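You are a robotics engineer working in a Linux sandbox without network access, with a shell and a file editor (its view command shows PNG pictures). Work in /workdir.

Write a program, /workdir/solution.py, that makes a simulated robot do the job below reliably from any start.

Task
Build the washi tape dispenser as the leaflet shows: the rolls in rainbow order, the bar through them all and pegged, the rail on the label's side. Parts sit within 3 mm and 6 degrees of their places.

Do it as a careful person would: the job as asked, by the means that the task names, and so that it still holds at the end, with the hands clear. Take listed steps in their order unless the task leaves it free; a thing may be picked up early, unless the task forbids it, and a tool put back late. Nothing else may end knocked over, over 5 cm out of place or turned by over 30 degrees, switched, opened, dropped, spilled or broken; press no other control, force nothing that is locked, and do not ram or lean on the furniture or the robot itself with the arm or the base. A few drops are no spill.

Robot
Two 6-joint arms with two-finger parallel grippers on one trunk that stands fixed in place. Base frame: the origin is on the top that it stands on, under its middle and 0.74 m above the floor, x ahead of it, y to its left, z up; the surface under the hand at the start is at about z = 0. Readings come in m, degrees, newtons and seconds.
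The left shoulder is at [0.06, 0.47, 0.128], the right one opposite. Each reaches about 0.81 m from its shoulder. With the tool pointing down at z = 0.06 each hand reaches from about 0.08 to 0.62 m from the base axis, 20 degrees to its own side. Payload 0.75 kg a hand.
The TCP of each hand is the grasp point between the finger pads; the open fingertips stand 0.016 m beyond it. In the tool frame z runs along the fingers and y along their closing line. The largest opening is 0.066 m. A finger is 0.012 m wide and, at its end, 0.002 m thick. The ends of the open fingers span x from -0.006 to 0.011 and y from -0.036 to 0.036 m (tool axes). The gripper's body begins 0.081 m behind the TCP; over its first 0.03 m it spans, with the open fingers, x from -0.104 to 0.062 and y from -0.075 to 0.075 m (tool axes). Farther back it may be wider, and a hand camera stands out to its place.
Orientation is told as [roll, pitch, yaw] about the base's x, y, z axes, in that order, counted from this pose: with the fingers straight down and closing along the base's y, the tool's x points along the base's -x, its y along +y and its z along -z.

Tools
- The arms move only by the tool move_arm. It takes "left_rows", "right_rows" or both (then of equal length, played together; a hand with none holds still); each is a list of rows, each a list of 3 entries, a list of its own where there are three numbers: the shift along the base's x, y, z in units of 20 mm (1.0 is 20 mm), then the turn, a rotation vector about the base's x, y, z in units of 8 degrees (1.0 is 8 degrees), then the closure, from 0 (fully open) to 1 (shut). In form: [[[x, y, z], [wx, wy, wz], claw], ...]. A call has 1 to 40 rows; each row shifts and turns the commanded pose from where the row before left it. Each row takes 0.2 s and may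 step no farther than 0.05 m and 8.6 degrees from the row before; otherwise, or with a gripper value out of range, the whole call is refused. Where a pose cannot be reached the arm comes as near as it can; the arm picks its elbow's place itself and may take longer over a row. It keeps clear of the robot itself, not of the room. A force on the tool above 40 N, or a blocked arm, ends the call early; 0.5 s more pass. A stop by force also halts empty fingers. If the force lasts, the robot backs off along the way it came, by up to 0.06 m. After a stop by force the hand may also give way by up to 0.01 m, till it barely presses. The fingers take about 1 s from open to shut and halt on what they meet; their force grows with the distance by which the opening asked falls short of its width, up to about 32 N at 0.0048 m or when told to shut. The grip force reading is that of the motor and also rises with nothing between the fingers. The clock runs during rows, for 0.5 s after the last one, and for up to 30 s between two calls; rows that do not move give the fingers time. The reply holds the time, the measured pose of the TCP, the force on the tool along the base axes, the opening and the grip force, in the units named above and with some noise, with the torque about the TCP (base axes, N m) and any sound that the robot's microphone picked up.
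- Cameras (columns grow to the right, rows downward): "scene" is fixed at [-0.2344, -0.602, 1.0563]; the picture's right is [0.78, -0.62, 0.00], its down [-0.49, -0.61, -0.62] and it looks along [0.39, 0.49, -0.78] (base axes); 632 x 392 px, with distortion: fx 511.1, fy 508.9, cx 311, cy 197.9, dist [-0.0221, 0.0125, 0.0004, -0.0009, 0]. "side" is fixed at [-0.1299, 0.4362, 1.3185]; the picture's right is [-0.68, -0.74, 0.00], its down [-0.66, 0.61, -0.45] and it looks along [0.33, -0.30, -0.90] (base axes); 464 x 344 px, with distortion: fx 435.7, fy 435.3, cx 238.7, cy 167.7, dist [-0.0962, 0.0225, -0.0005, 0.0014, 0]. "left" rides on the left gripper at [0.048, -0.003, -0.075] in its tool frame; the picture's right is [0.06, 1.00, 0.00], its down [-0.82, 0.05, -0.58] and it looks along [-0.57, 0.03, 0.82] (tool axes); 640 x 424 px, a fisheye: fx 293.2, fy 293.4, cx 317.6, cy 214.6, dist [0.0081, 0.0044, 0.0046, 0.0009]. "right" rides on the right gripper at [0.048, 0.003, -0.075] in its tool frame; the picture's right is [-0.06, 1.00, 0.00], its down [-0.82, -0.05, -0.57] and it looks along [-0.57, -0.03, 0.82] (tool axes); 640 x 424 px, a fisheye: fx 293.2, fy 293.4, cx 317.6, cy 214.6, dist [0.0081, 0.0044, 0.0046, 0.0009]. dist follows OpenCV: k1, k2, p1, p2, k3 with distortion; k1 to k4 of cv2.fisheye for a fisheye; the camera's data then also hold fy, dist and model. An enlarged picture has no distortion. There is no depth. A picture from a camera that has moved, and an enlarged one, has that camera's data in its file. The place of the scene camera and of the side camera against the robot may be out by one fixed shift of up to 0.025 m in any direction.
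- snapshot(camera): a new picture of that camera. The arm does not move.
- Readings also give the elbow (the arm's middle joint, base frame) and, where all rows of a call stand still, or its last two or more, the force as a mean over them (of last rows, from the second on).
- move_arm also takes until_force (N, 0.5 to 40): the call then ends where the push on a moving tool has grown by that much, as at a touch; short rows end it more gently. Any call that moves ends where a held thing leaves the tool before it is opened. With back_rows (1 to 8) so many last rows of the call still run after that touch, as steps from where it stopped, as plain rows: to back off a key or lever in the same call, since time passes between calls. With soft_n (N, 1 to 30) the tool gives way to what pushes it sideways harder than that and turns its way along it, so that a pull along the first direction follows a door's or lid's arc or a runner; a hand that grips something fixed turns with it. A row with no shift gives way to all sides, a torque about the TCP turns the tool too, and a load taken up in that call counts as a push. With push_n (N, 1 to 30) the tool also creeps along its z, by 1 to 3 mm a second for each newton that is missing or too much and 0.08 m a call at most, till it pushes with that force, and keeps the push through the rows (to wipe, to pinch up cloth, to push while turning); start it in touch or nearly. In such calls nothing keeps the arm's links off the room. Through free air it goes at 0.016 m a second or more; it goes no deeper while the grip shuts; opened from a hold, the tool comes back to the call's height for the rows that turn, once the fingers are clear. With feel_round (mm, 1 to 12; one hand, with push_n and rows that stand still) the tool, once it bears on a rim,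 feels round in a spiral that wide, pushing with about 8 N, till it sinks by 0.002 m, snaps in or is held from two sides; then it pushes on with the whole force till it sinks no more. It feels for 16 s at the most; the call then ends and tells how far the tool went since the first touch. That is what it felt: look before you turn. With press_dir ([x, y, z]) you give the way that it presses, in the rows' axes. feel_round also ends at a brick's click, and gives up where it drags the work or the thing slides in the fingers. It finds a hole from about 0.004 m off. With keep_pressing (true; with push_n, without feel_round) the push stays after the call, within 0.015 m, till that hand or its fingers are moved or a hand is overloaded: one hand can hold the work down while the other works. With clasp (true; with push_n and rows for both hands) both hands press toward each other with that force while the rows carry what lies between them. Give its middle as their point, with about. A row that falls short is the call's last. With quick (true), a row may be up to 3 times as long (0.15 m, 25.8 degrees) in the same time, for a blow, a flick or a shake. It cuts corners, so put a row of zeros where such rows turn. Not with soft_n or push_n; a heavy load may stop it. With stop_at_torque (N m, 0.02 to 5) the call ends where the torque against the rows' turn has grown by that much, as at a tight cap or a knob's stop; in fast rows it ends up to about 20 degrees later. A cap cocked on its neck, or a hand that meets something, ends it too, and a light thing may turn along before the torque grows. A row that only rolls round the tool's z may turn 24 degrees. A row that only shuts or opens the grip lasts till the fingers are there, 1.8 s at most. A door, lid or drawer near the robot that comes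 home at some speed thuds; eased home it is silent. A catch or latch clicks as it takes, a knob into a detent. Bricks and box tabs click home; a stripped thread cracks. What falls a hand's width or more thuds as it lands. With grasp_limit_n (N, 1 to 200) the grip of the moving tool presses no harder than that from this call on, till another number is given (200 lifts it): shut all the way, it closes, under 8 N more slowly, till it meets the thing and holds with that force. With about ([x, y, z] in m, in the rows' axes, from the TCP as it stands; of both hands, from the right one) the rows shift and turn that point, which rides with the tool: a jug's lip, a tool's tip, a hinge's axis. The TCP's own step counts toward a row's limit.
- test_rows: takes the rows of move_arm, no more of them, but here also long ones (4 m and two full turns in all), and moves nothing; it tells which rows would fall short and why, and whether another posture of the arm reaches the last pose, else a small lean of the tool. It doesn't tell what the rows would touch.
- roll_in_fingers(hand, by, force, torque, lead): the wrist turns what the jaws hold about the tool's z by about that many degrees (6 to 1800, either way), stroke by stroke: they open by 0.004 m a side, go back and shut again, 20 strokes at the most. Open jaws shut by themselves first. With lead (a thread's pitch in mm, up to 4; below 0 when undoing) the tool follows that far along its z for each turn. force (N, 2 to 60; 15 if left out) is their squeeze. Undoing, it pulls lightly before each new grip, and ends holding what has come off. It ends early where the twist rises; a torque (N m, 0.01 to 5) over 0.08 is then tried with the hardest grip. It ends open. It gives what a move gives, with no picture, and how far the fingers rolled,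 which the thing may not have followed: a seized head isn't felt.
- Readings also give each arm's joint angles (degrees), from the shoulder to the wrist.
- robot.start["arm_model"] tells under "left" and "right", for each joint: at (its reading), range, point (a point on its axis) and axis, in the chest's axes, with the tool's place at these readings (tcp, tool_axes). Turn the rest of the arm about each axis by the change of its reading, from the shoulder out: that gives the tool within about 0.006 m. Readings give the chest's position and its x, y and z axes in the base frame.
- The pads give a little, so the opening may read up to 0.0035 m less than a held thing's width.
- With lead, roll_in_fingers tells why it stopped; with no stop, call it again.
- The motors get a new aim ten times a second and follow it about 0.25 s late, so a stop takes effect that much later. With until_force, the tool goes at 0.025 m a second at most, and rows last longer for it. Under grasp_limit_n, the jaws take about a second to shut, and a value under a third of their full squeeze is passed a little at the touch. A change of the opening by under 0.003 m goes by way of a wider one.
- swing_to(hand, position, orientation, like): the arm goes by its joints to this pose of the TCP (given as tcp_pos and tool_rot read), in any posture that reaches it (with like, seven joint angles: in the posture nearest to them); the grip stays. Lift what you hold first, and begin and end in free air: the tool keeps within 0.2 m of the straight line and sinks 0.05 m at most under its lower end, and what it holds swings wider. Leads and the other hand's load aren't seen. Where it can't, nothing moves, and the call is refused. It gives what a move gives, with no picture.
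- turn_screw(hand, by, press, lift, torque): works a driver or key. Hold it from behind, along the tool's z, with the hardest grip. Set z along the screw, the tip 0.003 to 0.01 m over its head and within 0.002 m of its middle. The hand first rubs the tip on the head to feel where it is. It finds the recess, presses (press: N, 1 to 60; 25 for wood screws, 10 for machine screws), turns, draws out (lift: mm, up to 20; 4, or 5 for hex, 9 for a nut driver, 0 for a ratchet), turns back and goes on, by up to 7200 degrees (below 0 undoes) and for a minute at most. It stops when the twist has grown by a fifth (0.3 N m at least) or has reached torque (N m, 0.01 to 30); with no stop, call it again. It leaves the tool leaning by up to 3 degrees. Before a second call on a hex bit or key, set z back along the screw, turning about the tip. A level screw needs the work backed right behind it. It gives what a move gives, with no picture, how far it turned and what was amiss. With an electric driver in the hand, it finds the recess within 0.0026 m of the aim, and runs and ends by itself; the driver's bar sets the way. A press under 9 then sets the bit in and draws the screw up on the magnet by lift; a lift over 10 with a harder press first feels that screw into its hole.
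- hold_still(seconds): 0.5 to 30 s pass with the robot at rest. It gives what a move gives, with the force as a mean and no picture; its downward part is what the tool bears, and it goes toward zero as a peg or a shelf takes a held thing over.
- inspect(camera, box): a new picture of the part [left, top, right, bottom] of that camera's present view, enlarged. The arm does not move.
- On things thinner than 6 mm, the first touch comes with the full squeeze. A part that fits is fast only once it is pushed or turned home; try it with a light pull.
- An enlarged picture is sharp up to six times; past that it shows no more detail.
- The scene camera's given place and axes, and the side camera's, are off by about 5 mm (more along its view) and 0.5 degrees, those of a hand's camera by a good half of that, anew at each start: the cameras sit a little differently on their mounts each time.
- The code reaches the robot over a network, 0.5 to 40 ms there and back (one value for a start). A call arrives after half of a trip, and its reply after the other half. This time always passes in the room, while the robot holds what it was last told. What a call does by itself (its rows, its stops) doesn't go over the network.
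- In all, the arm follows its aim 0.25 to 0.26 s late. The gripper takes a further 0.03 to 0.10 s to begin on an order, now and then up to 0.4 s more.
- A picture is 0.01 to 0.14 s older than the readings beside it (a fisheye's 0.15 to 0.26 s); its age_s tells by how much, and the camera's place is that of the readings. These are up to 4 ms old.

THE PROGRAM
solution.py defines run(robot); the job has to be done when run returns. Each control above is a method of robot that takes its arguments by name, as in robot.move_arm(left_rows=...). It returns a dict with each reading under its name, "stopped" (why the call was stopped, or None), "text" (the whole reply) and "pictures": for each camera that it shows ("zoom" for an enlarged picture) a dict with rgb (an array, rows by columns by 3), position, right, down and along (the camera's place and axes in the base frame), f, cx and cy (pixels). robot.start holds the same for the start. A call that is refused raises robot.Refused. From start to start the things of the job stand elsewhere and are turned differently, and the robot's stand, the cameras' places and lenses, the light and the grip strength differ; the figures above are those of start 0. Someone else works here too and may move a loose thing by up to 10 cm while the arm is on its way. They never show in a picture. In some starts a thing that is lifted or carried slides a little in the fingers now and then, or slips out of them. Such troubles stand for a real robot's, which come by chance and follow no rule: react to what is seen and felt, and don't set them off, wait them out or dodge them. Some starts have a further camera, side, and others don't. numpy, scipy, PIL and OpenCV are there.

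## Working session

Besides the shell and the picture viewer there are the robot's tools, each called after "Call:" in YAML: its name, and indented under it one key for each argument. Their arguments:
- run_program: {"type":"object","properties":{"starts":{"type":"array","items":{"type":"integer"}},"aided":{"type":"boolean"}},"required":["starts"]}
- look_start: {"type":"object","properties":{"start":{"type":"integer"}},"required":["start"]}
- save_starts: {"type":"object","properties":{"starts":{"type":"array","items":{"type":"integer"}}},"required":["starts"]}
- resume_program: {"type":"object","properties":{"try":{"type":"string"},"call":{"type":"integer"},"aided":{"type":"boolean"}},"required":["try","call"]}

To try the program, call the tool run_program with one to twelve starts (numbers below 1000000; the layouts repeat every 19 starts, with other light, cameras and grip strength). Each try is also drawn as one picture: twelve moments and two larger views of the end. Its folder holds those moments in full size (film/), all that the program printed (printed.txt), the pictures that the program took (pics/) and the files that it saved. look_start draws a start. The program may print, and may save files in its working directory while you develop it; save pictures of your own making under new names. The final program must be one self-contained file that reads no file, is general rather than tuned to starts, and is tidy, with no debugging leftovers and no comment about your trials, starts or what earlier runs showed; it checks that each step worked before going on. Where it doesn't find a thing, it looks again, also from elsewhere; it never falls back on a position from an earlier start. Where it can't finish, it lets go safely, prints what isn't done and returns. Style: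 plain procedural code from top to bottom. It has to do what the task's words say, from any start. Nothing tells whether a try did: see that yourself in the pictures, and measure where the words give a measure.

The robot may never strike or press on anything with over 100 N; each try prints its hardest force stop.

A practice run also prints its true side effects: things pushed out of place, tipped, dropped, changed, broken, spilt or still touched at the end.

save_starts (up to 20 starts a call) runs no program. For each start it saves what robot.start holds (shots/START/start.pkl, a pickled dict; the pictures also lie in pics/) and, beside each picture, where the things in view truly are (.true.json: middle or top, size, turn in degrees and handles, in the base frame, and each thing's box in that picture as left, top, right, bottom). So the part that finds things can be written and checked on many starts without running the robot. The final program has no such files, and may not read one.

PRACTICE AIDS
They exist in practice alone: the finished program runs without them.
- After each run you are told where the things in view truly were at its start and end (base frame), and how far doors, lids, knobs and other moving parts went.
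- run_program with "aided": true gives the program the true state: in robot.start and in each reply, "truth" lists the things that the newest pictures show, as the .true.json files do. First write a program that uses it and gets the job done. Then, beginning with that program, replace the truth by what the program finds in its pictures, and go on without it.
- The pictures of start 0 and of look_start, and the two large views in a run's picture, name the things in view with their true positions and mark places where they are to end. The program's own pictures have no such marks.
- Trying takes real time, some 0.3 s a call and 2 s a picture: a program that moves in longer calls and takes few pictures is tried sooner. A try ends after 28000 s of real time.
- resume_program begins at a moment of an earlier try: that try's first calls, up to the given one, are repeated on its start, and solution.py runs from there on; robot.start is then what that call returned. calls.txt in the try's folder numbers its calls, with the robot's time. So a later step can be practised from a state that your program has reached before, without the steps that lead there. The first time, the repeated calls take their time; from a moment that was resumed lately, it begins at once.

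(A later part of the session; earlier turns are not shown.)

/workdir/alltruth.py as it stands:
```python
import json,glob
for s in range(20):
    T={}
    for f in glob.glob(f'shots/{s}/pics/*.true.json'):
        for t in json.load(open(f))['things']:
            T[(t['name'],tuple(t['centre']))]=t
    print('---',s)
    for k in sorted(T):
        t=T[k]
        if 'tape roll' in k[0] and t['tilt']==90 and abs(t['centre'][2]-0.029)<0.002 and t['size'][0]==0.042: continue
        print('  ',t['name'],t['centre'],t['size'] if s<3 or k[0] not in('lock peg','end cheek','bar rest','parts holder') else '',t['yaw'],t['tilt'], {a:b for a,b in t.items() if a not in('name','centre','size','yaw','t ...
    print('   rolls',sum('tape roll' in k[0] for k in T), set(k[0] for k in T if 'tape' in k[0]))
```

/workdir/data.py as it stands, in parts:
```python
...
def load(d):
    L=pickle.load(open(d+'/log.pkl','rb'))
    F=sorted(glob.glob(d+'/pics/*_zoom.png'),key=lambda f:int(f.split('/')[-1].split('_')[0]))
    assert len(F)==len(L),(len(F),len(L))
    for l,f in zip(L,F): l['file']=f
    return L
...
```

```bash
cd /workdir; cat src/a_geom.py; cat exp/lib0.py; cat data.py; cat mont.py
```

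```text
import itertools
from types import SimpleNamespace as Record

import cv2
import numpy as np
from scipy.optimize import least_squares
from scipy.spatial import ConvexHull

DEG = np.pi / 180
X, Y, Z = np.eye(3)


# ---------------------------------------------------------------- poses

def unit(v):
    return v / (np.linalg.norm(v, axis=-1, keepdims=True) + 1e-12)


def wrap(angle):
    return (angle + np.pi) % (2 * np.pi) - np.pi


def rotation(vector):
    return cv2.Rodrigues(np.array(vector, float))[0]


def rotvec(R):
    sine = 0.5 * np.array([R[2, 1] - R[1, 2], R[0, 2] - R[2, 0], R[1, 0] - R[0, 1]])
    angle = np.arctan2(np.linalg.norm(sine), 0.5 * (np.trace(R[:3, :3]) - 1))
    if angle > 3:
        return cv2.Rodrigues(np.ascontiguousarray(R[:3, :3]))[0].ravel()
    return unit(sine) * angle


def pose(R=np.eye(3), p=(0, 0, 0)):
    T = np.eye(4)
    T[:3, :3], T[:3, 3] = R, p
    return T


def shift(x=0.0, y=0.0, z=0.0):
    return pose(p=(x, y, z))


def turn(axis, degrees):
    return pose(rotation(axis * degrees * DEG))


def inverse(T):
    return pose(T[:3, :3].T, -T[:3, :3].T @ T[:3, 3])


def apply(T, points):
    return np.asarray(points, float) @ T[:3, :3].T + T[:3, 3]


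def nudge(step):
    """The pose of a small step: three shifts, then a rotation vector."""
    return pose(rotation(step[3:]), step[:3])


def step_of(T):
    return np.r_[T[:3, 3], rotvec(T)]


def adjoint(T):
    """Carries a small step from the frame T into the frame that T is given in."""
    R, A = T[:3, :3], np.zeros((6, 6))
    A[:3, :3] = A[3:, 3:] = R
    A[:3, 3:] = np.cross(T[:3, 3], R.T).T
    return A


def gap(A, B):
    """Distance in mm and angle in degrees between two poses."""
    return np.linalg.norm(A[:3, 3] - B[:3, 3]), np.linalg.norm(rotvec(A[:3, :3].T @ B[:3, :3])) / DEG


def spread(mm, degrees):
    """A covariance of a pose from its standard deviations."""
    return np.diag(np.r_[np.ones(3) * mm, np.ones(3) * degrees * DEG] ** 2)


# ---------------------------------------------------------------- solids and their edges

def block(x, y, z):
    return np.array(list(itertools.product(x, y, z)), float)


def circle(radius, z, corners=32, centre=(0, 0)):
    a = np.arange(corners) * 2 * np.pi / corners
    return np.c_[centre[0] + radius * np.cos(a), centre[1] + radius * np.sin(a), np.full(corners, z)]


def edge_samples(a, b, normal_1, normal_2, pitch):
    """Rows of point, direction, the two face normals and the length that the point stands for."""
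    length = np.linalg.norm(b - a)
    count = max(1, round(length / pitch))
    return [np.r_[a + (b - a) * (k + 0.5) / count, (b - a) / length, normal_1, normal_2, length / count]
            for k in range(count)]


def make_shape(solids, outlines=(), pitch=3.0):
    """A shape from the corners of convex solids and from closed outlines drawn on their faces."""
    planes, rows = [], []
    for corners in solids:
        hull = ConvexHull(corners)
        planes.append(np.unique(hull.equations.round(5) + 0.0, axis=0))
        for face, neighbours in enumerate(hull.neighbors):
            for k, other in enumerate(neighbours):
                n1, n2 = hull.equations[face, :3], hull.equations[other, :3]
                if other > face and n1 @ n2 < 0.9999:
                    rows += edge_samples(*corners[np.delete(hull.simplices[face], k)], n1, n2, pitch)
    rows = np.array(rows)
    real = np.ones(len(rows), bool)
    for a, b in ((slice(6, 9), slice(9, 12)), (slice(9, 12), slice(6, 9))):
        inward = unit(rows[:, a] * np.sum(rows[:, a] * rows[:, b], 1, keepdims=True) - rows[:, b])
        beside = rows[:, :3] + 0.05 * rows[:, a] + 0.2 * inward
        for eq in planes:
            real &= (beside @ eq[:, :3].T + eq[:, 3]).max(1) > 0
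    rows = list(rows[real])
    for corners, normal in outlines:
        corners = np.array(corners, float)
        for a, b in zip(corners, np.roll(corners, -1, 0)):
            inward = unit(np.cross(normal, b - a))
            rows += edge_samples(a, b, normal, inward * np.sign(inward @ (corners.mean(0) - a)), pitch)
    corners = np.vstack(solids)
    return Record(solids=solids, planes=planes, edges=np.array(rows), low=corners.min(0), high=corners.max(0),
                  radius=np.linalg.norm(corners, axis=1).max())


def hidden_by(shape, eye, points, pad=-0.05):
    """Which of the lines from the eye to the points pass through the shape (all in its frame)."""
    hidden = np.zeros(len(points), bool)
    rays = points - eye
    for eq in shape.planes:
        start = eq[:, :3] @ eye + eq[:, 3] - pad
        slope = rays @ eq[:, :3].T + 1e-12
        at = -start / slope
        enter = np.where(slope < 0, at, 0).max(1).clip(0)
        leave = np.where(slope > 0, at, 1).min(1).clip(max=1)
        hidden |= enter < leave
    return hidden
import pickle, time
import numpy as np
from scipy.spatial.transform import Rotation as Rot
from scipy.optimize import least_squares
SIGN={'left':-1.0,'right':1.0}
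SH={'left':np.array([60,470,128.]),'right':np.array([60,-470,128.])}
UA=np.hypot(300,60);BEND=np.arctan2(60,300);FA=300.;TL=199.8
def rx(a): c,s=np.cos(a),np.sin(a); return np.array([[1,0,0],[0,c,-s],[0,s,c]])
def ry(a): c,s=np.cos(a),np.sin(a); return np.array([[c,0,s],[0,1,0],[-s,0,c]])
def rz(a): c,s=np.cos(a),np.sin(a); return np.array([[c,-s,0],[s,c,0],[0,0,1]])
D=np.pi/180
def pose(R,p):
    T=np.eye(4);T[:3,:3]=R;T[:3,3]=p;return T
def fk(h,q):
    s=SIGN[h];W=rz(s*q[0])
    R=W@ry(q[1]+q[2])@rz(s*q[3])@ry(q[4])@rz(s*q[5])
    p=SH[h]+W@(ry(q[1]+BEND)[:,2]*UA+ry(q[1]+q[2])[:,2]*FA)+R[:,2]*TL
    return pose(R,p)
def ik(h,T):
    s=SIGN[h];w=T[:3,3]-T[:3,2]*TL-SH[h]
    ph=np.arctan2(w[1],w[0]);r=np.hypot(w[0],w[1]);d=np.linalg.norm(w)
    c=(d*d-UA*UA-FA*FA)/(2*UA*FA)
    if c>0.99: return None
    e=np.arccos(c);a=np.arctan2(r,w[2])-np.arctan2(FA*np.sin(e),UA+FA*c)
    M=(rz(ph)@ry(a+e)).T@T[:3,:3]
    q=np.array([s*ph,a-BEND,e+BEND,s*np.arctan2(M[1,2],M[0,2]),np.arccos(M[2,2]),s*np.arctan2(M[2,1],-M[2,0])])
    if abs(q[5])>172*D or q[4]>123*D or q[1]>68*D or abs(q[3])>170*D: return None
    return q
def read_pose(r,h):
    a=np.array(r[h+'_tool_rot'])*D
    return pose(rz(a[2])@ry(a[1])@rx(a[0])@ry(np.pi),np.array(r[h+'_tcp_pos'])*1000)
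def read_q(r,h): return np.array(r[h+'_joint angles'])[[0,1,3,4,5,6]]*D
class G: pass
def init(robot):
    G.robot=robot;G.r=robot.start;G.cmd={h:read_pose(G.r,h) for h in SIGN};G.claw={h:0 for h in SIGN};G.log=[];G.n=0
def rows_of(h,path,claw=None):
    rows=[]
    if claw is not None: G.claw[h]=claw
    for T in path:
        A=G.cmd[h]
        rows.append([((T[:3,3]-A[:3,3])/20).tolist(),(Rot.from_matrix(T[:3,:3]@A[:3,:3].T).as_rotvec()/D/8).tolist(),G.claw[h]])
        G.cmd[h]=T
    return rows
def jpath(h,T,n=None):
    q0=ik(h,G.cmd[h]);q1=ik(h,T)
    k=n or 1
    while True:
        P=[fk(h,q0+(q1-q0)*t) for t in np.linspace(0,1,k+1)]
        if all(np.linalg.norm(a[:3,3]-b[:3,3])<45 and Rot.from_matrix(a[:3,:3]@b[:3,:3].T).magnitude()<8.3*D for a,b in zip(P,P[1:])): return P[1:]
        k+=1
def play(paths,**kw):
    rows={h+'_rows':rows_of(h,P) for h,P in paths.items()}
    n=len(next(iter(rows.values())))
    for i in range(0,n,40):
        G.r=G.robot.move_arm(**{k:v[i:i+40] for k,v in rows.items()},**kw)
        if G.r['stopped']: print('STOP',G.r['stopped'])
    return G.r
def go(tail=1,**T):
    n=max(len(jpath(h,t)) for h,t in T.items())
    return play({h:jpath(h,t,n)+[t]*tail for h,t in T.items()})
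def fish(x,y):
    r=np.hypot(x,y)+1e-9;t=np.arctan(r);t=t*(1+.0081*t**2+.0044*t**4+.0046*t**6+.0009*t**8)
    return 317.6+293.2*x*t/r,214.6+293.4*y*t/r
def zoom(cam,box,tag):
    r=G.robot.inspect(camera=cam,box=[int(round(b)) for b in box]);p=r['pictures']['zoom']
    G.log.append(dict(tag=tag,cam=cam,box=box,pic={k:v for k,v in p.items() if k!='rgb'},read={k:v for k,v in G.r.items() if k not in('pictures','text','truth')},truth=r.get('truth')))
    pickle.dump(G.log,open('log.pkl','wb'))
    return p
def hzoom(h,cx,cy,half,tag):
    a=fish(cx-half,cy);b=fish(cx+half,cy)
    return zoom(h,[a[0],a[1]-10,b[0],a[1]+10],tag)
def fzoom(cam,X,size,tag):
    p=G.robot.start['pictures'][cam];d=np.array(X)/1000-p['position'];z=d@p['along']
    u=p['cx']+p['f']*(d@p['right'])/z;v=p['cy']+p['f']*(d@p['down'])/z;s=p['f']*size/2000/z
    H,W=p['rgb'].shape[:2]
    b=[max(0,u-s),max(0,v-s*.6),min(W,u+s),min(H,v+s*.6)]
    if b[2]-b[0]>8 and b[3]-b[1]>8: return zoom(cam,b,tag)
def tool(p,yaw=0,tilt=0,side=0): return pose(rz(yaw*D)@rx(side*D)@ry(np.pi+tilt*D),p)
import pickle,glob,numpy as np
from PIL import Image
def load(d):
    L=pickle.load(open(d+'/log.pkl','rb'))
    F=sorted(glob.glob(d+'/pics/*_zoom.png'),key=lambda f:int(f.split('/')[-1].split('_')[0]))
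    assert len(F)==len(L),(len(F),len(L))
    for l,f in zip(L,F): l['file']=f
    return L
def rgb(l): return np.array(Image.open(l['file']).convert('RGB'))
import sys
from PIL import Image, ImageDraw
def mont(files,out,cols=3,scale=1.0):
    ims=[Image.open(f).convert('RGB') if isinstance(f,str) else Image.fromarray(f) for f in files]
    w=max(i.width for i in ims);h=max(i.height for i in ims)
    W=Image.new('RGB',(w*min(cols,len(ims)),h*((len(ims)+cols-1)//cols)))
    for i,im in enumerate(ims):
        W.paste(im,((i%cols)*w,(i//cols)*h))
    if scale!=1: W=W.resize((int(W.width*scale),int(W.height*scale)),Image.LANCZOS)
    for i,im in enumerate(ims):
        if isinstance(files[i],str): ImageDraw.Draw(W).text((int((i%cols)*w*scale)+3,int((i//cols)*h*scale)+3),files[i].split('/')[-1],fill=(255,255,0))
    W.save(out)
if __name__=='__main__':
    mont(sys.argv[3:],'/workdir/v/a.png',int(sys.argv[1]),float(sys.argv[2]))
```

```bash
cd /workdir; cat exp/v0.py; cat exp/e3.py; cat exp/f1.py; python3 alltruth.py
```

```text
exec(open('/workdir/src/a_geom.py').read())
import sys; sys.path.insert(0,'/workdir')
from data import *
def cam_pose(p): return pose(rotation(rotvec(np.c_[p['right'],p['down'],p['along']])) if 0 else (lambda u,s,v:u@v)(*np.linalg.svd(np.c_[p['right'],p['down'],p['along']])),np.array(p['position'])*1000)
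def mkview(l):
    p=l['pic'];im=rgb(l)
    return Record(raw=im,img=cv2.GaussianBlur(im.astype(np.float32),(0,0),0.7),f=p['f'],c=np.array([p['cx'],p['cy']]),T=cam_pose(p))
def project(v,P): return v.c+v.f*P[...,:2]/P[...,2:]
def nontable(C):
    a=np.log((C[...,0]+4)/(C[...,1]+4)); return np.clip((a-0.0)/0.1,0,1)
def visible(v,sh,T,outline_only=False):
    E=sh.edges;eye=inverse(T)[:3,3];ray=unit(eye-E[:,:3])
    f1=np.sum(ray*E[:,6:9],1);f2=np.sum(ray*E[:,9:12],1)
    sil=f1*f2<0;sharp=np.sum(E[:,6:9]*E[:,9:12],1)<0.8
    k=sil|(sharp&(f1>0)&(f2>0)&(not outline_only))
    E,sil=E[k],sil[k];P=apply(T,E[:,:3]);u=project(v,P);H,W=v.img.shape[:2]
    k=(P[:,2]>15)&(u[:,0]>3)&(u[:,0]<W-4)&(u[:,1]>3)&(u[:,1]<H-4)&~hidden_by(sh,eye,E[:,:3])
    E,sil,P,u=E[k],sil[k],P[k],u[k]
    t=project(v,P+E[:,3:6]@T[:3,:3].T*.1)-u;m=unit(np.c_[t[:,1],-t[:,0]])
    o=project(v,P+(E[:,6:9]+E[:,9:12])@T[:3,:3].T*.1)-u
    m*=np.sign(np.sum(o*m,1)+1e-12)[:,None]
    g=v.f/P[:,2:]*np.c_[m,-np.sum(m*P[:,:2],1)/P[:,2]]@T[:3,:3]
    return Record(u=u,m=m,J=np.c_[g,np.cross(E[:,:3],g)],sil=sil,E=E)
def cands(v,e,R,like):
    s=np.arange(-R-3,R+4,dtype=np.float32)
    U=(e.u[:,None]+e.m[:,None]*s[None,:,None]).astype(np.float32)
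    C=cv2.remap(v.img,U[...,0],U[...,1],cv2.INTER_LINEAR,borderMode=cv2.BORDER_REPLICATE)
    d=C[:,2:]-C[:,:-2];mean=d.mean(2)
    g=np.sqrt(mean**2+3*((d-mean[...,None])**2).sum(2))
    a,b,c=g[:,1:-3],g[:,2:-2],g[:,3:-1]
    peak=(b>=a)&(b>c)
    at=s[3:-3]+np.clip(0.5*(a-c)/np.minimum(a-2*b+c,-1e-6),-.5,.5)
    L=like(C)
    w=peak*np.clip((b-3)/12,0,1)*np.where(e.sil[:,None],L[:,:-6]*(1-0.8*L[:,6:]),0.3)
    k=np.argsort(-w,1)[:,:4]
    return np.take_along_axis(at,k,1),np.take_along_axis(w,k,1)
def fit(v,sh,T,like=nontable,Rs=(70,30,10,4,3),cov=spread(20,5),outline=True):
    T0=T;Pi=np.linalg.inv(cov)
    for R in Rs:
        e=visible(v,sh,T,outline or R>10)
        if len(e.u)<5: return T,0,9,None
        at,w=cands(v,e,R,like);x=np.zeros(6);x0=step_of(inverse(T0)@T)
        for sg in np.geomspace(R/2,max(R/8,0.5),8):
            r=at-(e.J@x)[:,None];p=w*np.exp(-.5*(r/sg)**2);p/=p.sum(1,keepdims=True)+0.1
            W=p.sum(1);Hh=(e.J.T*W)@e.J/sg**2
            x=x+np.linalg.solve(Hh+Pi,e.J.T@(p*r).sum(1)/sg**2-Pi@(x+x0))
        T=T@nudge(x)
    e.res=(p*r).sum(1)/(W+1e-9);e.W=W
    return T,np.mean(W>0.4),np.sqrt((p*r*r).sum()/(p.sum()+1e-9)),e
def draw(v,items,scale=1):
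    im=cv2.resize(v.raw,None,fx=scale,fy=scale,interpolation=cv2.INTER_CUBIC)
    for sh,T in items:
        e=visible(v,sh,T)
        for u,s in zip(e.u,e.sil): cv2.circle(im,tuple(np.round(((u+.5)*scale-.5)*16).astype(int).tolist()),12,(255,0,255) if s else (0,255,255),-1,cv2.LINE_AA,4)
    return im
def ortho(v,T,o,ex,ey,xr,yr,ppm=8,gain=1,grid=5):
    xs=np.arange(xr[0],xr[1],1/ppm);ys=np.arange(yr[1],yr[0],-1/ppm)
    P=np.array(o,float)+xs[None,:,None]*ex+ys[:,None,None]*ey
    U=project(v,apply(T,P)).astype(np.float32)
    im=np.clip(cv2.remap(v.raw,U[...,0],U[...,1],cv2.INTER_CUBIC)*float(gain),0,255).astype(np.uint8)
    if grid:
      for x in range(int(np.ceil(xr[0]/grid))*grid,int(xr[1]),grid):
        for y in range(int(np.ceil(yr[0]/grid))*grid,int(yr[1]),grid):
            cv2.circle(im,(round((x-xr[0])*ppm),round((yr[1]-y)*ppm)),1,(0,255,255),-1)
        if x%(2*grid)==0: cv2.putText(im,str(x),(round((x-xr[0])*ppm)-8,12),0,.4,(255,255,0))
      for y in range(int(np.ceil(yr[0]/grid))*grid,int(yr[1]),grid):
        if y%(2*grid)==0: cv2.putText(im,str(y),(0,round((yr[1]-y)*ppm)+4),0,.4,(255,255,0))
    return im
def truth(L,name):
    out={}
    for l in L:
        for t in l['truth']:
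            if t['name']==name: out[tuple(t['centre'])]=t
    return list(out.values())
def tpose(t,z=None):
    c=np.array(t['centre'])*1000
    if z is not None:c[2]=z
    return shift(*c)@turn(Z,t['yaw'])
def run(robot):
    init(robot);rng=np.random.default_rng(0);log=[]
    def P(tag,qs,goal):
        r=play({h:[fk(h,q) for q in qs] for h in SIGN})
        log.append((tag,np.array(qs),goal,{k:v for k,v in r.items() if k not in('pictures','text','truth')}))
    for p in ([270,250,120],[360,125,130]):
        T=tool(p,-60);q0=ik('left',T)
        go(**{h:fk(h,q0) for h in SIGN})
        for a in (1.5,-1.5,1.5,-1.5):
            P('step',[q0+a*D*np.array([.5,1,-1,.5,.5,.5])]*2,q0)
        for mode in ('dither','dither2','push'):
            for k in range(8):
                T1=T.copy();T1[:3,3]+=rng.uniform(-2.5,2.5,3);q=ik('left',T1)
                d=np.array([.15,.55,.35,.1,.1,.1])*D
                if mode=='dither': P(mode,[q+d*a*[1,1,-1,1,1,1] for a in (1.6,-1.45,1.3,-1.15,1.0,-.85,0)],q)
                if mode=='dither2': P(mode,[q+d*a*[1,1,-1,1,1,1] for a in (2.4,-2.1,1.8,-1.55,1.3,-1.1,.9,0)],q)
                if mode=='push':
                    s=np.sign(q-ik('left',read_pose(G.r,'left')))
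                    P(mode,[q+d*s,q+d*s,q],q)
    pickle.dump(log,open('log.pkl','wb'))
from lib0 import *
import glob
np.set_printoptions(precision=2,suppress=True,linewidth=200)
def bestq(r,h):
    q0=read_q(r,h);T=read_pose(r,h)
    return least_squares(lambda q:np.r_[(q-q0)/D/.04,(fk(h,q)[:3,3]-T[:3,3])/.08,Rot.from_matrix(fk(h,q)[:3,:3]@T[:3,:3].T).as_rotvec()/D/.05],q0).x
for d in sorted(glob.glob('/workdir/runs/008*')):
    log=pickle.load(open(d+'/log.pkl','rb'))
    for h in SIGN:
      for L in (log[:28],log[28:]):
        e=np.array([(qs[-1]-bestq(r,h))/D for t,qs,g,r in L if t=='step'])
        print(d[-6:],h,'d',(e[0]+e[2]-e[1]-e[3])/4,'sag',e.mean(0),'rep',abs(e[:2]-e[2:]).mean(0))
        for m in ('dither','dither2','push'):
            if m=='push' and h=='right':continue
            e=np.array([read_pose(r,h)[:3,3]-fk(h,g)[:3,3] for t,qs,g,r in L if t==m]);j=np.array([(g-bestq(r,h))/D for t,qs,g,r in L if t==m])
            print('     ',m.ljust(8),e.mean(0),e.std(0),j.mean(0),j.std(0))
--- 0
   bar rest [0.153, -0.148, 0.007] [0.14, 0.09, 0.014] -94.0 0 
   dispenser base [0.404, -0.126, 0.015] [0.17, 0.08, 0.03] 51.0 0 
   end cheek [0.386, 0.324, 0.035] [0.008, 0.06, 0.058] -87.0 0 
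   end cheek [0.389, 0.269, 0.035] [0.008, 0.06, 0.058] -87.0 0 
   lock peg [0.4, 0.477, 0.006] [0.013, 0.013, 0.027] -46.0 90 
   lock peg [0.612, 0.285, 0.006] [0.013, 0.013, 0.027] -123.0 90 
   notched rail [0.179, -0.149, 0.016] [0.16, 0.004, 0.02] -94.0 0 
   parts holder [0.39, 0.249, 0.011] [0.21, 0.07, 0.022] -87.0 0 
   roll holder [0.173, 0.135, 0.007] [0.3, 0.06, 0.014] -116.0 0 
   spindle bar [0.127, -0.146, 0.018] [0.182, 0.012, 0.008] -94.0 0 
   rolls 6 {'dotted tape roll'}
--- 1
   bar rest [0.183, -0.199, 0.007] [0.14, 0.09, 0.014] -105.0 0 
   dispenser base [0.303, -0.011, 0.015] [0.17, 0.08, 0.03] 89.0 0 
   end cheek [0.451, 0.187, 0.035] [0.008, 0.06, 0.058] -86.0 0 
   end cheek [0.454, 0.132, 0.035] [0.008, 0.06, 0.058] -86.0 0 
   lock peg [0.354, -0.09, 0.006] [0.013, 0.013, 0.027] 158.0 90 
   lock peg [0.378, -0.046, 0.006] [0.013, 0.013, 0.027] 62.0 90 
   notched rail [0.208, -0.205, 0.016] [0.16, 0.004, 0.02] -105.0 0 
   parts holder [0.456, 0.112, 0.011] [0.21, 0.07, 0.022] -86.0 0 
   roll holder [0.133, 0.195, 0.007] [0.3, 0.06, 0.014] -80.0 0 
   spindle bar [0.158, -0.192, 0.018] [0.182, 0.012, 0.008] -105.0 0 
   rolls 6 {'dotted tape roll'}
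--- 2
   bar rest [0.365, -0.159, 0.007] [0.14, 0.09, 0.014] -84.0 0 
   dispenser base [0.139, 0.013, 0.015] [0.17, 0.08, 0.03] 105.0 0 
   end cheek [0.358, 0.368, 0.035] [0.008, 0.06, 0.058] -81.0 0 
   end cheek [0.366, 0.314, 0.035] [0.008, 0.06, 0.058] -81.0 0 
   lock peg [0.467, 0.084, 0.006] [0.013, 0.013, 0.027] -78.0 90 
   lock peg [0.483, 0.111, 0.006] [0.013, 0.013, 0.027] -16.0 90 
   notched rail [0.391, -0.157, 0.016] [0.16, 0.004, 0.02] -84.0 0 
   parts holder [0.37, 0.294, 0.011] [0.21, 0.07, 0.022] -81.0 0 
   roll holder [0.231, 0.302, 0.007] [0.3, 0.06, 0.014] -102.0 0 
   spindle bar [0.339, -0.162, 0.018] [0.182, 0.012, 0.008] -84.0 0 
   rolls 6 {'dotted tape roll'}
--- 3
   bar rest [0.369, -0.356, 0.007]  -70.0 0 
   dispenser base [0.195, -0.084, 0.015] [0.17, 0.08, 0.03] -152.0 0 
   end cheek [0.388, 0.256, 0.035]  -84.0 0 
   end cheek [0.394, 0.201, 0.035]  -84.0 0 
   lock peg [0.376, -0.11, 0.006]  -7.0 90 
   lock peg [0.464, -0.025, 0.006]  -118.0 90 
   notched rail [0.393, -0.348, 0.016] [0.16, 0.004, 0.02] -70.0 0 
   parts holder [0.396, 0.181, 0.011]  -84.0 0 
   roll holder [0.245, 0.166, 0.007] [0.3, 0.06, 0.014] -94.0 0 
   spindle bar [0.344, -0.365, 0.018] [0.182, 0.012, 0.008] -70.0 0 
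   rolls 6 {'dotted tape roll'}
--- 4
   dispenser base [0.313, -0.224, 0.015] [0.17, 0.08, 0.03] -164.0 0 
   end cheek [0.291, 0.043, 0.035]  -86.0 0 
   end cheek [0.295, -0.012, 0.035]  -86.0 0 
   leaflet [0.587, -0.157, 0.133] [0.42, 0.193, 0.265] -85.0 0 
   lock peg [0.133, 0.013, 0.006]  -31.0 90 
   lock peg [0.152, -0.105, 0.006]  71.0 90 
   notched rail [0.257, -0.426, 0.016] [0.16, 0.004, 0.02] -58.0 0 
   parts holder [0.296, -0.031, 0.011]  -86.0 0 
   roll holder [0.171, 0.155, 0.007] [0.3, 0.06, 0.014] -76.0 0 
   spindle bar [0.213, -0.453, 0.018] [0.182, 0.012, 0.008] -58.0 0 
   rolls 6 {'dotted tape roll'}
--- 5
   dispenser base [0.226, 0.023, 0.015] [0.17, 0.08, 0.03] -160.0 0 
   end cheek [0.391, 0.241, 0.035]  -81.0 0 
   end cheek [0.4, 0.187, 0.035]  -81.0 0 
   leaflet [0.593, 0.095, 0.133] [0.42, 0.193, 0.265] -96.0 0 
   lock peg [0.288, 0.423, 0.006]  41.0 90 
   lock peg [0.344, -0.065, 0.006]  -73.0 90 
   notched rail [0.153, -0.221, 0.016] [0.16, 0.004, 0.02] -116.0 0 
   parts holder [0.403, 0.167, 0.011]  -81.0 0 
   roll holder [0.187, 0.263, 0.007] [0.3, 0.06, 0.014] -89.0 0 
   spindle bar [0.106, -0.198, 0.018] [0.182, 0.012, 0.008] -116.0 0 
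   rolls 6 {'dotted tape roll'}
--- 6
   bar rest [0.249, -0.329, 0.007]  -114.0 0 
   dispenser base [0.434, -0.052, 0.015] [0.17, 0.08, 0.03] -93.0 0 
   end cheek [0.399, 0.25, 0.035]  -83.0 0 
   end cheek [0.405, 0.195, 0.035]  -83.0 0 
   lock peg [0.161, 0.193, 0.006]  -39.0 90 
   lock peg [0.255, -0.133, 0.006]  40.0 90 
   notched rail [0.273, -0.339, 0.016] [0.16, 0.004, 0.02] -114.0 0 
   parts holder [0.408, 0.175, 0.011]  -83.0 0 
   roll holder [0.234, 0.241, 0.007] [0.3, 0.06, 0.014] -94.0 0 
   spindle bar [0.226, -0.318, 0.018] [0.182, 0.012, 0.008] -114.0 0 
   rolls 6 {'dotted tape roll'}
--- 7
   bar rest [0.164, -0.237, 0.007]  -63.0 0 
   dispenser base [0.377, -0.155, 0.015] [0.17, 0.08, 0.03] -82.0 0 
   end cheek [0.389, 0.23, 0.035]  -108.0 0 
   end cheek [0.406, 0.283, 0.035]  -108.0 0 
   lock peg [0.169, 0.224, 0.006]  -116.0 90 
   lock peg [0.387, 0.419, 0.006]  -48.0 90 
   notched rail [0.187, -0.225, 0.016] [0.16, 0.004, 0.02] -63.0 0 
   parts holder [0.383, 0.211, 0.011]  -108.0 0 
   roll holder [0.254, 0.278, 0.007] [0.3, 0.06, 0.014] -91.0 0 
   spindle bar [0.14, -0.249, 0.018] [0.182, 0.012, 0.008] -63.0 0 
   rolls 6 {'dotted tape roll'}
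--- 8
   bar rest [0.32, -0.164, 0.007]  -118.0 0 
   dispenser base [0.144, -0.093, 0.015] [0.17, 0.08, 0.03] -179.0 0 
   end cheek [0.408, 0.108, 0.035]  -101.0 0 
   end cheek [0.418, 0.162, 0.035]  -101.0 0 
   lock peg [0.199, 0.273, 0.006]  47.0 90 
   lock peg [0.288, 0.416, 0.006]  -88.0 90 
   notched rail [0.343, -0.176, 0.016] [0.16, 0.004, 0.02] -118.0 0 
   parts holder [0.404, 0.089, 0.011]  -101.0 0 
   roll holder [0.116, 0.125, 0.007] [0.3, 0.06, 0.014] -99.0 0 
   spindle bar [0.298, -0.152, 0.018] [0.182, 0.012, 0.008] -118.0 0 
   rolls 6 {'dotted tape roll'}
--- 9
   bar rest [0.195, -0.272, 0.007]  -115.0 0 
   dispenser base [0.433, -0.29, 0.015] [0.17, 0.08, 0.03] -106.0 0 
   end cheek [0.351, 0.122, 0.035]  -95.0 0 
   end cheek [0.356, 0.177, 0.035]  -95.0 0 
   lock peg [0.113, 0.003, 0.006]  98.0 90 
   lock peg [0.318, -0.237, 0.006]  -156.0 90 
   notched rail [0.218, -0.283, 0.016] [0.16, 0.004, 0.02] -115.0 0 
   parts holder [0.35, 0.102, 0.011]  -95.0 0 
   roll holder [0.245, 0.09, 0.007] [0.3, 0.06, 0.014] -91.0 0 
   spindle bar [0.172, -0.261, 0.018] [0.182, 0.012, 0.008] -115.0 0 
   rolls 6 {'dotted tape roll'}
--- 10
   dispenser base [0.126, -0.153, 0.015] [0.17, 0.08, 0.03] 109.0 0 
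   end cheek [0.404, 0.198, 0.035]  -90.0 0 
   end cheek [0.405, 0.253, 0.035]  -90.0 0 
   leaflet [0.539, -0.211, 0.133] [0.42, 0.193, 0.265] -98.0 0 
   lock peg [0.389, -0.052, 0.006]  -142.0 90 
   lock peg [0.515, 0.178, 0.006]  173.0 90 
   notched rail [0.305, -0.309, 0.016] [0.16, 0.004, 0.02] -122.0 0 
   parts holder [0.404, 0.178, 0.011]  -90.0 0 
   roll holder [0.222, 0.182, 0.007] [0.3, 0.06, 0.014] -100.0 0 
   spindle bar [0.261, -0.282, 0.018] [0.182, 0.012, 0.008] -122.0 0 
   rolls 6 {'dotted tape roll'}
--- 11
   bar rest [0.175, -0.173, 0.007]  -85.0 0 
   dispenser base [0.418, -0.256, 0.015] [0.17, 0.08, 0.03] -69.0 0 
   end cheek [0.359, 0.368, 0.035]  -89.0 0 
   end cheek [0.36, 0.313, 0.035]  -89.0 0 
   lock peg [0.425, 0.117, 0.006]  175.0 90 
   lock peg [0.438, 0.004, 0.006]  -115.0 90 
   notched rail [0.201, -0.171, 0.016] [0.16, 0.004, 0.02] -85.0 0 
   parts holder [0.361, 0.293, 0.011]  -89.0 0 
   roll holder [0.16, 0.212, 0.007] [0.3, 0.06, 0.014] -105.0 0 
   spindle bar [0.15, -0.175, 0.018] [0.182, 0.012, 0.008] -85.0 0 
   rolls 6 {'dotted tape roll'}
--- 12
   dispenser base [0.23, -0.048, 0.015] [0.17, 0.08, 0.03] -8.0 0 
   end cheek [0.479, 0.149, 0.035]  -94.0 0 
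   end cheek [0.483, 0.204, 0.035]  -94.0 0 
   leaflet [0.525, -0.235, 0.133] [0.42, 0.193, 0.265] -91.0 0 
   lock peg [0.331, -0.317, 0.006]  94.0 90 
   lock peg [0.397, 0.187, 0.006]  4.0 90 
   notched rail [0.288, -0.246, 0.016] [0.16, 0.004, 0.02] -81.0 0 
   parts holder [0.478, 0.129, 0.011]  -94.0 0 
   roll holder [0.223, 0.185, 0.007] [0.3, 0.06, 0.014] -88.0 0 
   spindle bar [0.237, -0.253, 0.018] [0.182, 0.012, 0.008] -81.0 0 
   rolls 6 {'dotted tape roll'}
--- 13
   dispenser base [0.208, -0.013, 0.015] [0.17, 0.08, 0.03] 169.0 0 
   end cheek [0.347, 0.247, 0.035]  -117.0 0 
   end cheek [0.372, 0.296, 0.035]  -117.0 0 
   leaflet [0.561, 0.018, 0.133] [0.42, 0.193, 0.265] -81.0 0 
   lock peg [0.225, -0.111, 0.006]  26.0 90 
   lock peg [0.317, 0.008, 0.006]  64.0 90 
   notched rail [0.142, -0.271, 0.016] [0.16, 0.004, 0.02] -55.0 0 
   parts holder [0.338, 0.229, 0.011]  -117.0 0 
   roll holder [0.154, 0.225, 0.007] [0.3, 0.06, 0.014] -73.0 0 
   spindle bar [0.099, -0.301, 0.018] [0.182, 0.012, 0.008] -55.0 0 
   rolls 6 {'dotted tape roll'}
--- 14
   bar rest [0.176, -0.164, 0.007]  -91.0 0 
   dispenser base [0.391, -0.175, 0.015] [0.17, 0.08, 0.03] 85.0 0 
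   end cheek [0.35, 0.252, 0.035]  -60.0 0 
   end cheek [0.378, 0.205, 0.035]  -60.0 0 
   lock peg [0.284, 0.504, 0.006]  62.0 90 
   lock peg [0.493, 0.276, 0.006]  177.0 90 
   notched rail [0.202, -0.164, 0.016] [0.16, 0.004, 0.02] -91.0 0 
   parts holder [0.388, 0.187, 0.011]  -60.0 0 
   roll holder [0.158, 0.199, 0.007] [0.3, 0.06, 0.014] -105.0 0 
   spindle bar [0.15, -0.164, 0.018] [0.182, 0.012, 0.008] -91.0 0 
   rolls 6 {'dotted tape roll'}
--- 15
   dispenser base [0.341, -0.254, 0.015] [0.17, 0.08, 0.03] -119.0 0 
   end cheek [0.411, 0.182, 0.035]  -76.0 0 
   end cheek [0.424, 0.128, 0.035]  -76.0 0 
   leaflet [0.587, -0.24, 0.133] [0.42, 0.193, 0.265] -91.0 0 
   lock peg [0.113, 0.1, 0.006]  112.0 90 
   lock peg [0.346, 0.219, 0.006]  -4.0 90 
   notched rail [0.105, -0.307, 0.016] [0.16, 0.004, 0.02] -114.0 0 
   parts holder [0.429, 0.109, 0.011]  -76.0 0 
   roll holder [0.236, 0.125, 0.007] [0.3, 0.06, 0.014] -82.0 0 
   spindle bar [0.057, -0.286, 0.018] [0.182, 0.012, 0.008] -114.0 0 
   rolls 6 {'dotted tape roll'}
--- 16
   bar rest [0.111, -0.203, 0.007]  -119.0 0 
   dispenser base [0.176, 0.01, 0.015] [0.17, 0.08, 0.03] 50.0 0 
   dotted tape roll [0.203, 0.338, 0.03] [0.042, 0.042, 0.015] -152.0 152 
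   dotted tape roll [0.205, 0.312, 0.027] [0.042, 0.042, 0.015] 74.0 150 
   dotted tape roll [0.222, 0.276, 0.022] [0.042, 0.042, 0.015] 97.0 177 
   dotted tape roll [0.268, 0.186, 0.022] [0.042, 0.042, 0.015] 79.0 180 
   end cheek [0.38, 0.204, 0.035]  -120.0 0 
   end cheek [0.408, 0.251, 0.035]  -120.0 0 
   lock peg [0.244, -0.115, 0.014]  37.0 0 
   lock peg [0.3, -0.094, 0.014]  -8.0 0 
   notched rail [0.134, -0.215, 0.016] [0.16, 0.004, 0.02] -119.0 0 
   parts holder [0.371, 0.186, 0.011]  -120.0 0 
   roll holder [0.223, 0.277, 0.007] [0.3, 0.06, 0.014] -65.0 0 
   spindle bar [0.088, -0.19, 0.018] [0.182, 0.012, 0.008] -119.0 0 
   rolls 6 {'dotted tape roll'}
--- 17
   bar rest [0.196, -0.275, 0.007]  -109.0 0 
   dispenser base [0.187, -0.088, 0.015] [0.17, 0.08, 0.03] -158.0 0 
   end cheek [0.489, 0.216, 0.035]  -121.0 0 
   end cheek [0.517, 0.263, 0.035]  -121.0 0 
   lock peg [0.038, 0.253, 0.006]  47.0 90 
   lock peg [0.269, 0.01, 0.006]  47.0 90 
   notched rail [0.22, -0.284, 0.016] [0.16, 0.004, 0.02] -109.0 0 
   parts holder [0.479, 0.198, 0.011]  -121.0 0 
   roll holder [0.29, 0.223, 0.007] [0.3, 0.06, 0.014] -112.0 0 
   spindle bar [0.171, -0.267, 0.018] [0.182, 0.012, 0.008] -109.0 0 
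   rolls 6 {'dotted tape roll'}
--- 18
   bar rest [0.144, -0.251, 0.007]  -98.0 0 
   dispenser base [0.322, -0.129, 0.015] [0.17, 0.08, 0.03] -90.0 0 
   end cheek [0.378, 0.159, 0.035]  -95.0 0 
   end cheek [0.382, 0.213, 0.035]  -95.0 0 
   lock peg [0.139, 0.088, 0.006]  16.0 90 
   lock peg [0.378, 0.0, 0.006]  21.0 90 
   notched rail [0.17, -0.254, 0.016] [0.16, 0.004, 0.02] -98.0 0 
   parts holder [0.376, 0.139, 0.011]  -95.0 0 
   roll holder [0.257, 0.145, 0.007] [0.3, 0.06, 0.014] -93.0 0 
   spindle bar [0.118, -0.247, 0.018] [0.182, 0.012, 0.008] -98.0 0 
   rolls 6 {'dotted tape roll'}
--- 19
   bar rest [0.153, -0.148, 0.007]  -94.0 0 
   dispenser base [0.404, -0.126, 0.015] [0.17, 0.08, 0.03] 51.0 0 
   end cheek [0.386, 0.324, 0.035]  -87.0 0 
   end cheek [0.389, 0.269, 0.035]  -87.0 0 
   lock peg [0.4, 0.477, 0.006]  -46.0 90 
   lock peg [0.612, 0.285, 0.006]  -123.0 90 
   notched rail [0.179, -0.149, 0.016] [0.16, 0.004, 0.02] -94.0 0 
   parts holder [0.39, 0.249, 0.011]  -87.0 0 
   roll holder [0.173, 0.135, 0.007] [0.3, 0.06, 0.014] -116.0 0 
   spindle bar [0.128, -0.146, 0.018] [0.182, 0.012, 0.008] -94.0 0 
   rolls 6 {'dotted tape roll'}
```

View /workdir/start0/pics/000_scene.png

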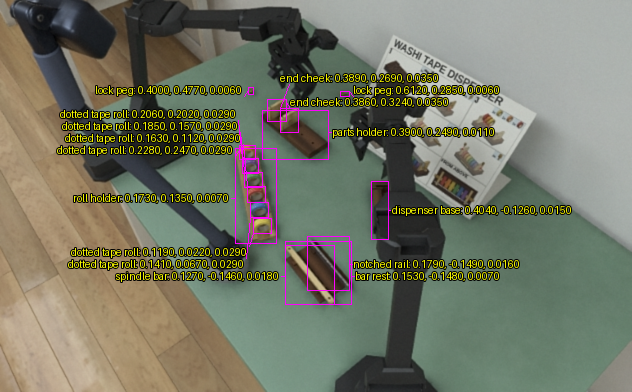

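```bash
cd /workdir; python3 -c "
from data import *
L=load('runs/005_start12')
for i,l in enumerate(L): print(i,l['tag'],l['cam'],l['file'].split('/')[-1],round(l['pic']['f']),end=' | ')
print()
L=load('runs/006_start12')
for i,l in enumerate(L): print(i,l['tag'],l['cam'],l['file'].split('/')[-1],round(l['pic']['f']),end=' | ')
"; cat exp/e1.py; cat exp/e2.py
```

```text
0 park left 002_zoom.png 244 | 1 open left 003_zoom.png 640 | 2 park right 004_zoom.png 244 | 3 open right 005_zoom.png 640 | 4 dispenser base scene 006_zoom.png 3547 | 5 parts holder scene 007_zoom.png 3670 | 6 roll holder scene 008_zoom.png 2622 | 7 spindle bar scene 009_zoom.png 2876 | 8 dispenser base side 010_zoom.png 2459 | 9 parts holder side 011_zoom.png 2618 | 10 roll holder side 012_zoom.png 1953 | 11 spindle bar side 013_zoom.png 1859 | 12 dispenser base left 016_zoom.png 451 | 13 dispenser base left 018_zoom.png 451 | 14 dispenser base left 020_zoom.png 451 | 15 dispenser base left 022_zoom.png 451 | 16 dispenser base left 025_zoom.png 451 | 17 dispenser base left 027_zoom.png 451 | 18 dispenser base left 029_zoom.png 451 | 19 dispenser base left 032_zoom.png 451 | 20 dispenser base left 034_zoom.png 451 | 21 dispenser base left 036_zoom.png 451 | 22 dispenser base left 038_zoom.png 451 | 23 dispenser base left 041_zoom.png 451 | 24 dispenser base left 043_zoom.png 451 | 25 dispenser base left 045_zoom.png 451 | 26 parts holder left 048_zoom.png 451 | 27 parts holder left 050_zoom.png 451 | 28 roll holder left 052_zoom.png 451 | 29 roll holder left 055_zoom.png 451 | 30 roll holder left 057_zoom.png 451 | 31 roll holder left 060_zoom.png 451 | 32 roll holder left 062_zoom.png 451 | 33 roll holder left 064_zoom.png 451 | 34 dispenser base right 068_zoom.png 451 | 35 dispenser base right 070_zoom.png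 451 | 36 dispenser base right 073_zoom.png 451 | 37 dispenser base right 075_zoom.png 451 | 38 dispenser base right 077_zoom.png 451 | 39 dispenser base right 080_zoom.png 451 | 40 dispenser base right 082_zoom.png 451 | 41 dispenser base right 084_zoom.png 451 | 42 dispenser base right 087_zoom.png 451 | 43 dispenser base right 089_zoom.png 451 | 44 dispenser base right 091_zoom.png 451 | 45 dispenser base right 094_zoom.png 451 | 46 dispenser base right 096_zoom.png 451 | 47 dispenser base right 098_zoom.png 451 | 48 notched rail right 100_zoom.png 451 | 49 notched rail right 103_zoom.png 451 | 50 notched rail right 105_zoom.png 451 | 51 notched rail right 107_zoom.png 451 | 52 notched rail right 110_zoom.png 451 | 53 notched rail right 112_zoom.png 451 | 
0 end cheek scene 002_zoom.png 7515 | 1 end cheek scene 003_zoom.png 7333 | 2 lock peg scene 004_zoom.png 7925 | 3 lock peg scene 005_zoom.png 7925 | 4 dotted tape roll scene 006_zoom.png 7625 | 5 notched rail scene 007_zoom.png 3835 | 6 spindle bar scene 008_zoom.png 3429 | 7 end cheek side 009_zoom.png 5458 | 8 end cheek side 010_zoom.png 5307 | 9 lock peg side 011_zoom.png 6428 | 10 lock peg side 012_zoom.png 6428 | 11 dotted tape roll side 013_zoom.png 5458 | 12 notched rail side 014_zoom.png 2480 | 13 spindle bar side 015_zoom.png 2208 | 14 end cheek left 018_zoom.png 578 | 15 end cheek left 019_zoom.png 1273 | 16 notched rail right 023_zoom.png 578 | 17 notched rail right 024_zoom.png 1273 | 18 finger side 028_zoom.png 5458 | 19 hand side 029_zoom.png 1334 | 20 own left 030_zoom.png 640 | 21 finger side 032_zoom.png 5458 | 22 hand side 033_zoom.png 1334 | 23 own left 034_zoom.png 640 | 24 finger side 037_zoom.png 5458 | 25 hand side 038_zoom.png 1334 | 26 own left 039_zoom.png 640 | 27 finger side 041_zoom.png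 5458 | 28 hand side 042_zoom.png 1334 | 29 own left 043_zoom.png 640 | 30 grab right 047_zoom.png 451 | 31 grab right 049_zoom.png 451 | 32 grab right 052_zoom.png 451 | 33 grab right 054_zoom.png 451 | 34 grab right 056_zoom.png 451 | 35 grab scene 057_zoom.png 2647 | def run(robot):
    init(robot);t0=time.time()
    for h in SIGN: print(h,np.round(fk(h,read_q(G.r,h))-read_pose(G.r,h),3),ik(h,read_pose(G.r,h))/D)
    th={}
    for t in robot.start['truth']: th.setdefault(t['name'],[]).append(t)
    park={h:tool([250,-SIGN[h]*380,260],SIGN[h]*25) for h in SIGN}
    go(**park)
    for h in SIGN:
        hzoom(h,0,-0.35,1.3,'park'); hzoom(h,0,-0.1,0.5,'open')
    for cam in ('scene','side'):
        if cam not in robot.start['pictures']: continue
        for n,s in (('dispenser base',230),('parts holder',260),('roll holder',340),('spindle bar',260)):
            fzoom(cam,np.array(th[n][0]['centre'])*1000,s,n)
    rng=np.random.default_rng(int(th['dispenser base'][0]['centre'][0]*1000))
    def views(h,name,n,zs=(90,170)):
        c=np.array(th[name][0]['centre'])*1000
        hd=np.arctan2(c[1]-SH[h][1],c[0]-SH[h][0])/D
        out=[]
        for y in np.linspace(-140,140,n):
            for k in range(200):
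                z=rng.uniform(*zs)
                T=tool([0,0,0],hd+y,rng.uniform(-25,30),rng.uniform(-12,12))
                T[:3,3]=c-T[:3,2]*z+T[:3,0]*rng.uniform(0,30)*-1+T[:3,1]*rng.uniform(-20,20)
                if ik(h,T) is not None and T[0,3]<420 and (T[:3,3]-T[:3,2]*130)[0]<400 and np.hypot(*(T[:3,3]-T[:3,2]*130)[:2])>150: out.append(T);break
        return out
    for h in SIGN:
        for T in views(h,'dispenser base',14):
            go(**{h:T}); hzoom(h,0,-0.45,0.7,'dispenser base')
        for nm in (('parts holder','roll holder') if h=='left' else ('notched rail',)):
            V=views(h,nm,6,(110,150))
            if nm!='roll holder': V=V[::-1]
            for T in V:
                go(**{h:T}); hzoom(h,0,-0.45,0.7,nm)
        go(**{h:park[h]})
    print('real',time.time()-t0,t0)
def run(robot):
    init(robot);t0=time.time()
    th={}
    for t in robot.start['truth']: th.setdefault(t['name'],[]).append(t)
    park={h:tool([250,-SIGN[h]*420,260],SIGN[h]*15) for h in SIGN}
    go(**park)
    def at(n,x=0,k=0):
        t=th[n][k];return np.array(t['centre'])*1000+rz(t['yaw']*D)[:,0]*x
    for cam in ('scene','side'):
        for n,x,k,s in (('end cheek',0,0,130),('end cheek',0,1,130),('lock peg',0,0,60),('lock peg',0,1,60),('dotted tape roll',0,2,110),('notched rail',0,0,200),('spindle bar',0,0,220)):
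            fzoom(cam,at(n,x,k),s,n)
    # low looks with the hands
    def low(h,name,k,az,dist,el):
        c=at(name,0,k)
        T=tool([0,0,0],az,-(90-35-el))
        T[:3,3]=c-(rz(az*D)@np.array([np.cos(el*D),0,-np.sin(el*D)]))*dist-T[:3,:3]@np.array([48,0,-75])+[0,0,25]
        if ik(h,T) is None: print('no',name);return
        go(**{h:T});hzoom(h,0,-0.25,0.55,name);hzoom(h,0,-0.15,0.25,name)
    low('left','end cheek',0,th['end cheek'][0]['yaw'],170,15)
    go(left=park['left'])
    low('right','notched rail',0,th['notched rail'][0]['yaw']+100,190,22)
    go(right=park['right'])
    cams={c:robot.start['pictures'][c]['position']*1000 for c in ('scene','side')}
    cam=min(cams,key=lambda c:cams[c][2]);h='right' if cams[cam][1]>0 else 'left'
    p=np.array([250,-SIGN[h]*100,170.]);d=cams[cam]-p;az=np.arctan2(d[1],d[0])/D;el=np.arctan2(d[2],np.hypot(d[0],d[1]))/D
    for T in (tool(p,az,-el),tool(p,az+90,0,-el)):
        if ik(h,T) is None: continue
        for c in (0,1):
            G.claw[h]=c;go(tail=5,**{h:T})
            fzoom(cam,p-T[:3,2]*10,110,'finger');fzoom(cam,p-T[:3,2]*100,450,'hand');hzoom(h,0,-0.1,0.5,'own')
    G.claw[h]=0
    go(**park)
    # take the base by its long wall
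    t=th['dispenser base'][0];Rb=rz(t['yaw']*D);c=at('dispenser base')
    hd=np.arctan2(c[1]+470,c[0]-60)/D;yaw=hd+((t['yaw']-hd+90)%180-90)
    p=c+Rb@[9.5,28,0]
    G.claw['right']=0.2
    for z in (90,50,26):
        go(right=tool([p[0],p[1],z],yaw));hzoom('right',0,-0.45,0.7,'grab')
        print(G.r['right_tcp_pos'],G.r['right_contact_force'])
    G.claw['right']=1;go(tail=6,right=G.cmd['right']);print(G.r['right_gripper_width'],G.r['right_finger_force'],G.r['right_contact_force'])
    hzoom('right',0,-0.45,0.7,'grab')
    go(tail=6,right=tool([p[0],p[1],70],yaw));print(G.r['right_gripper_width'],G.r['right_tcp_pos'],G.r['right_contact_force'],G.r['right_torque'])
    hzoom('right',0,-0.45,0.7,'grab');fzoom('scene',c+[0,0,40],300,'grab');print([t for t in G.log[-1]['truth'] if t['name']=='dispenser base'])
    go(right=tool([p[0]+60,p[1]+10,70],yaw+40));go(right=tool([p[0]+60,p[1]+10,28],yaw+40))
    G.claw['right']=0.2;go(tail=6,right=G.cmd['right']);go(right=tool([p[0]+60,p[1]+10,100],yaw+40))
```

```bash
cd /workdir; d=runs/005_start12/pics; python3 mont.py 3 0.8 $d/002_zoom.png $d/020_zoom.png $d/048_zoom.png $d/057_zoom.png $d/103_zoom.png $d/082_zoom.png
```

```text
(no output)
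```

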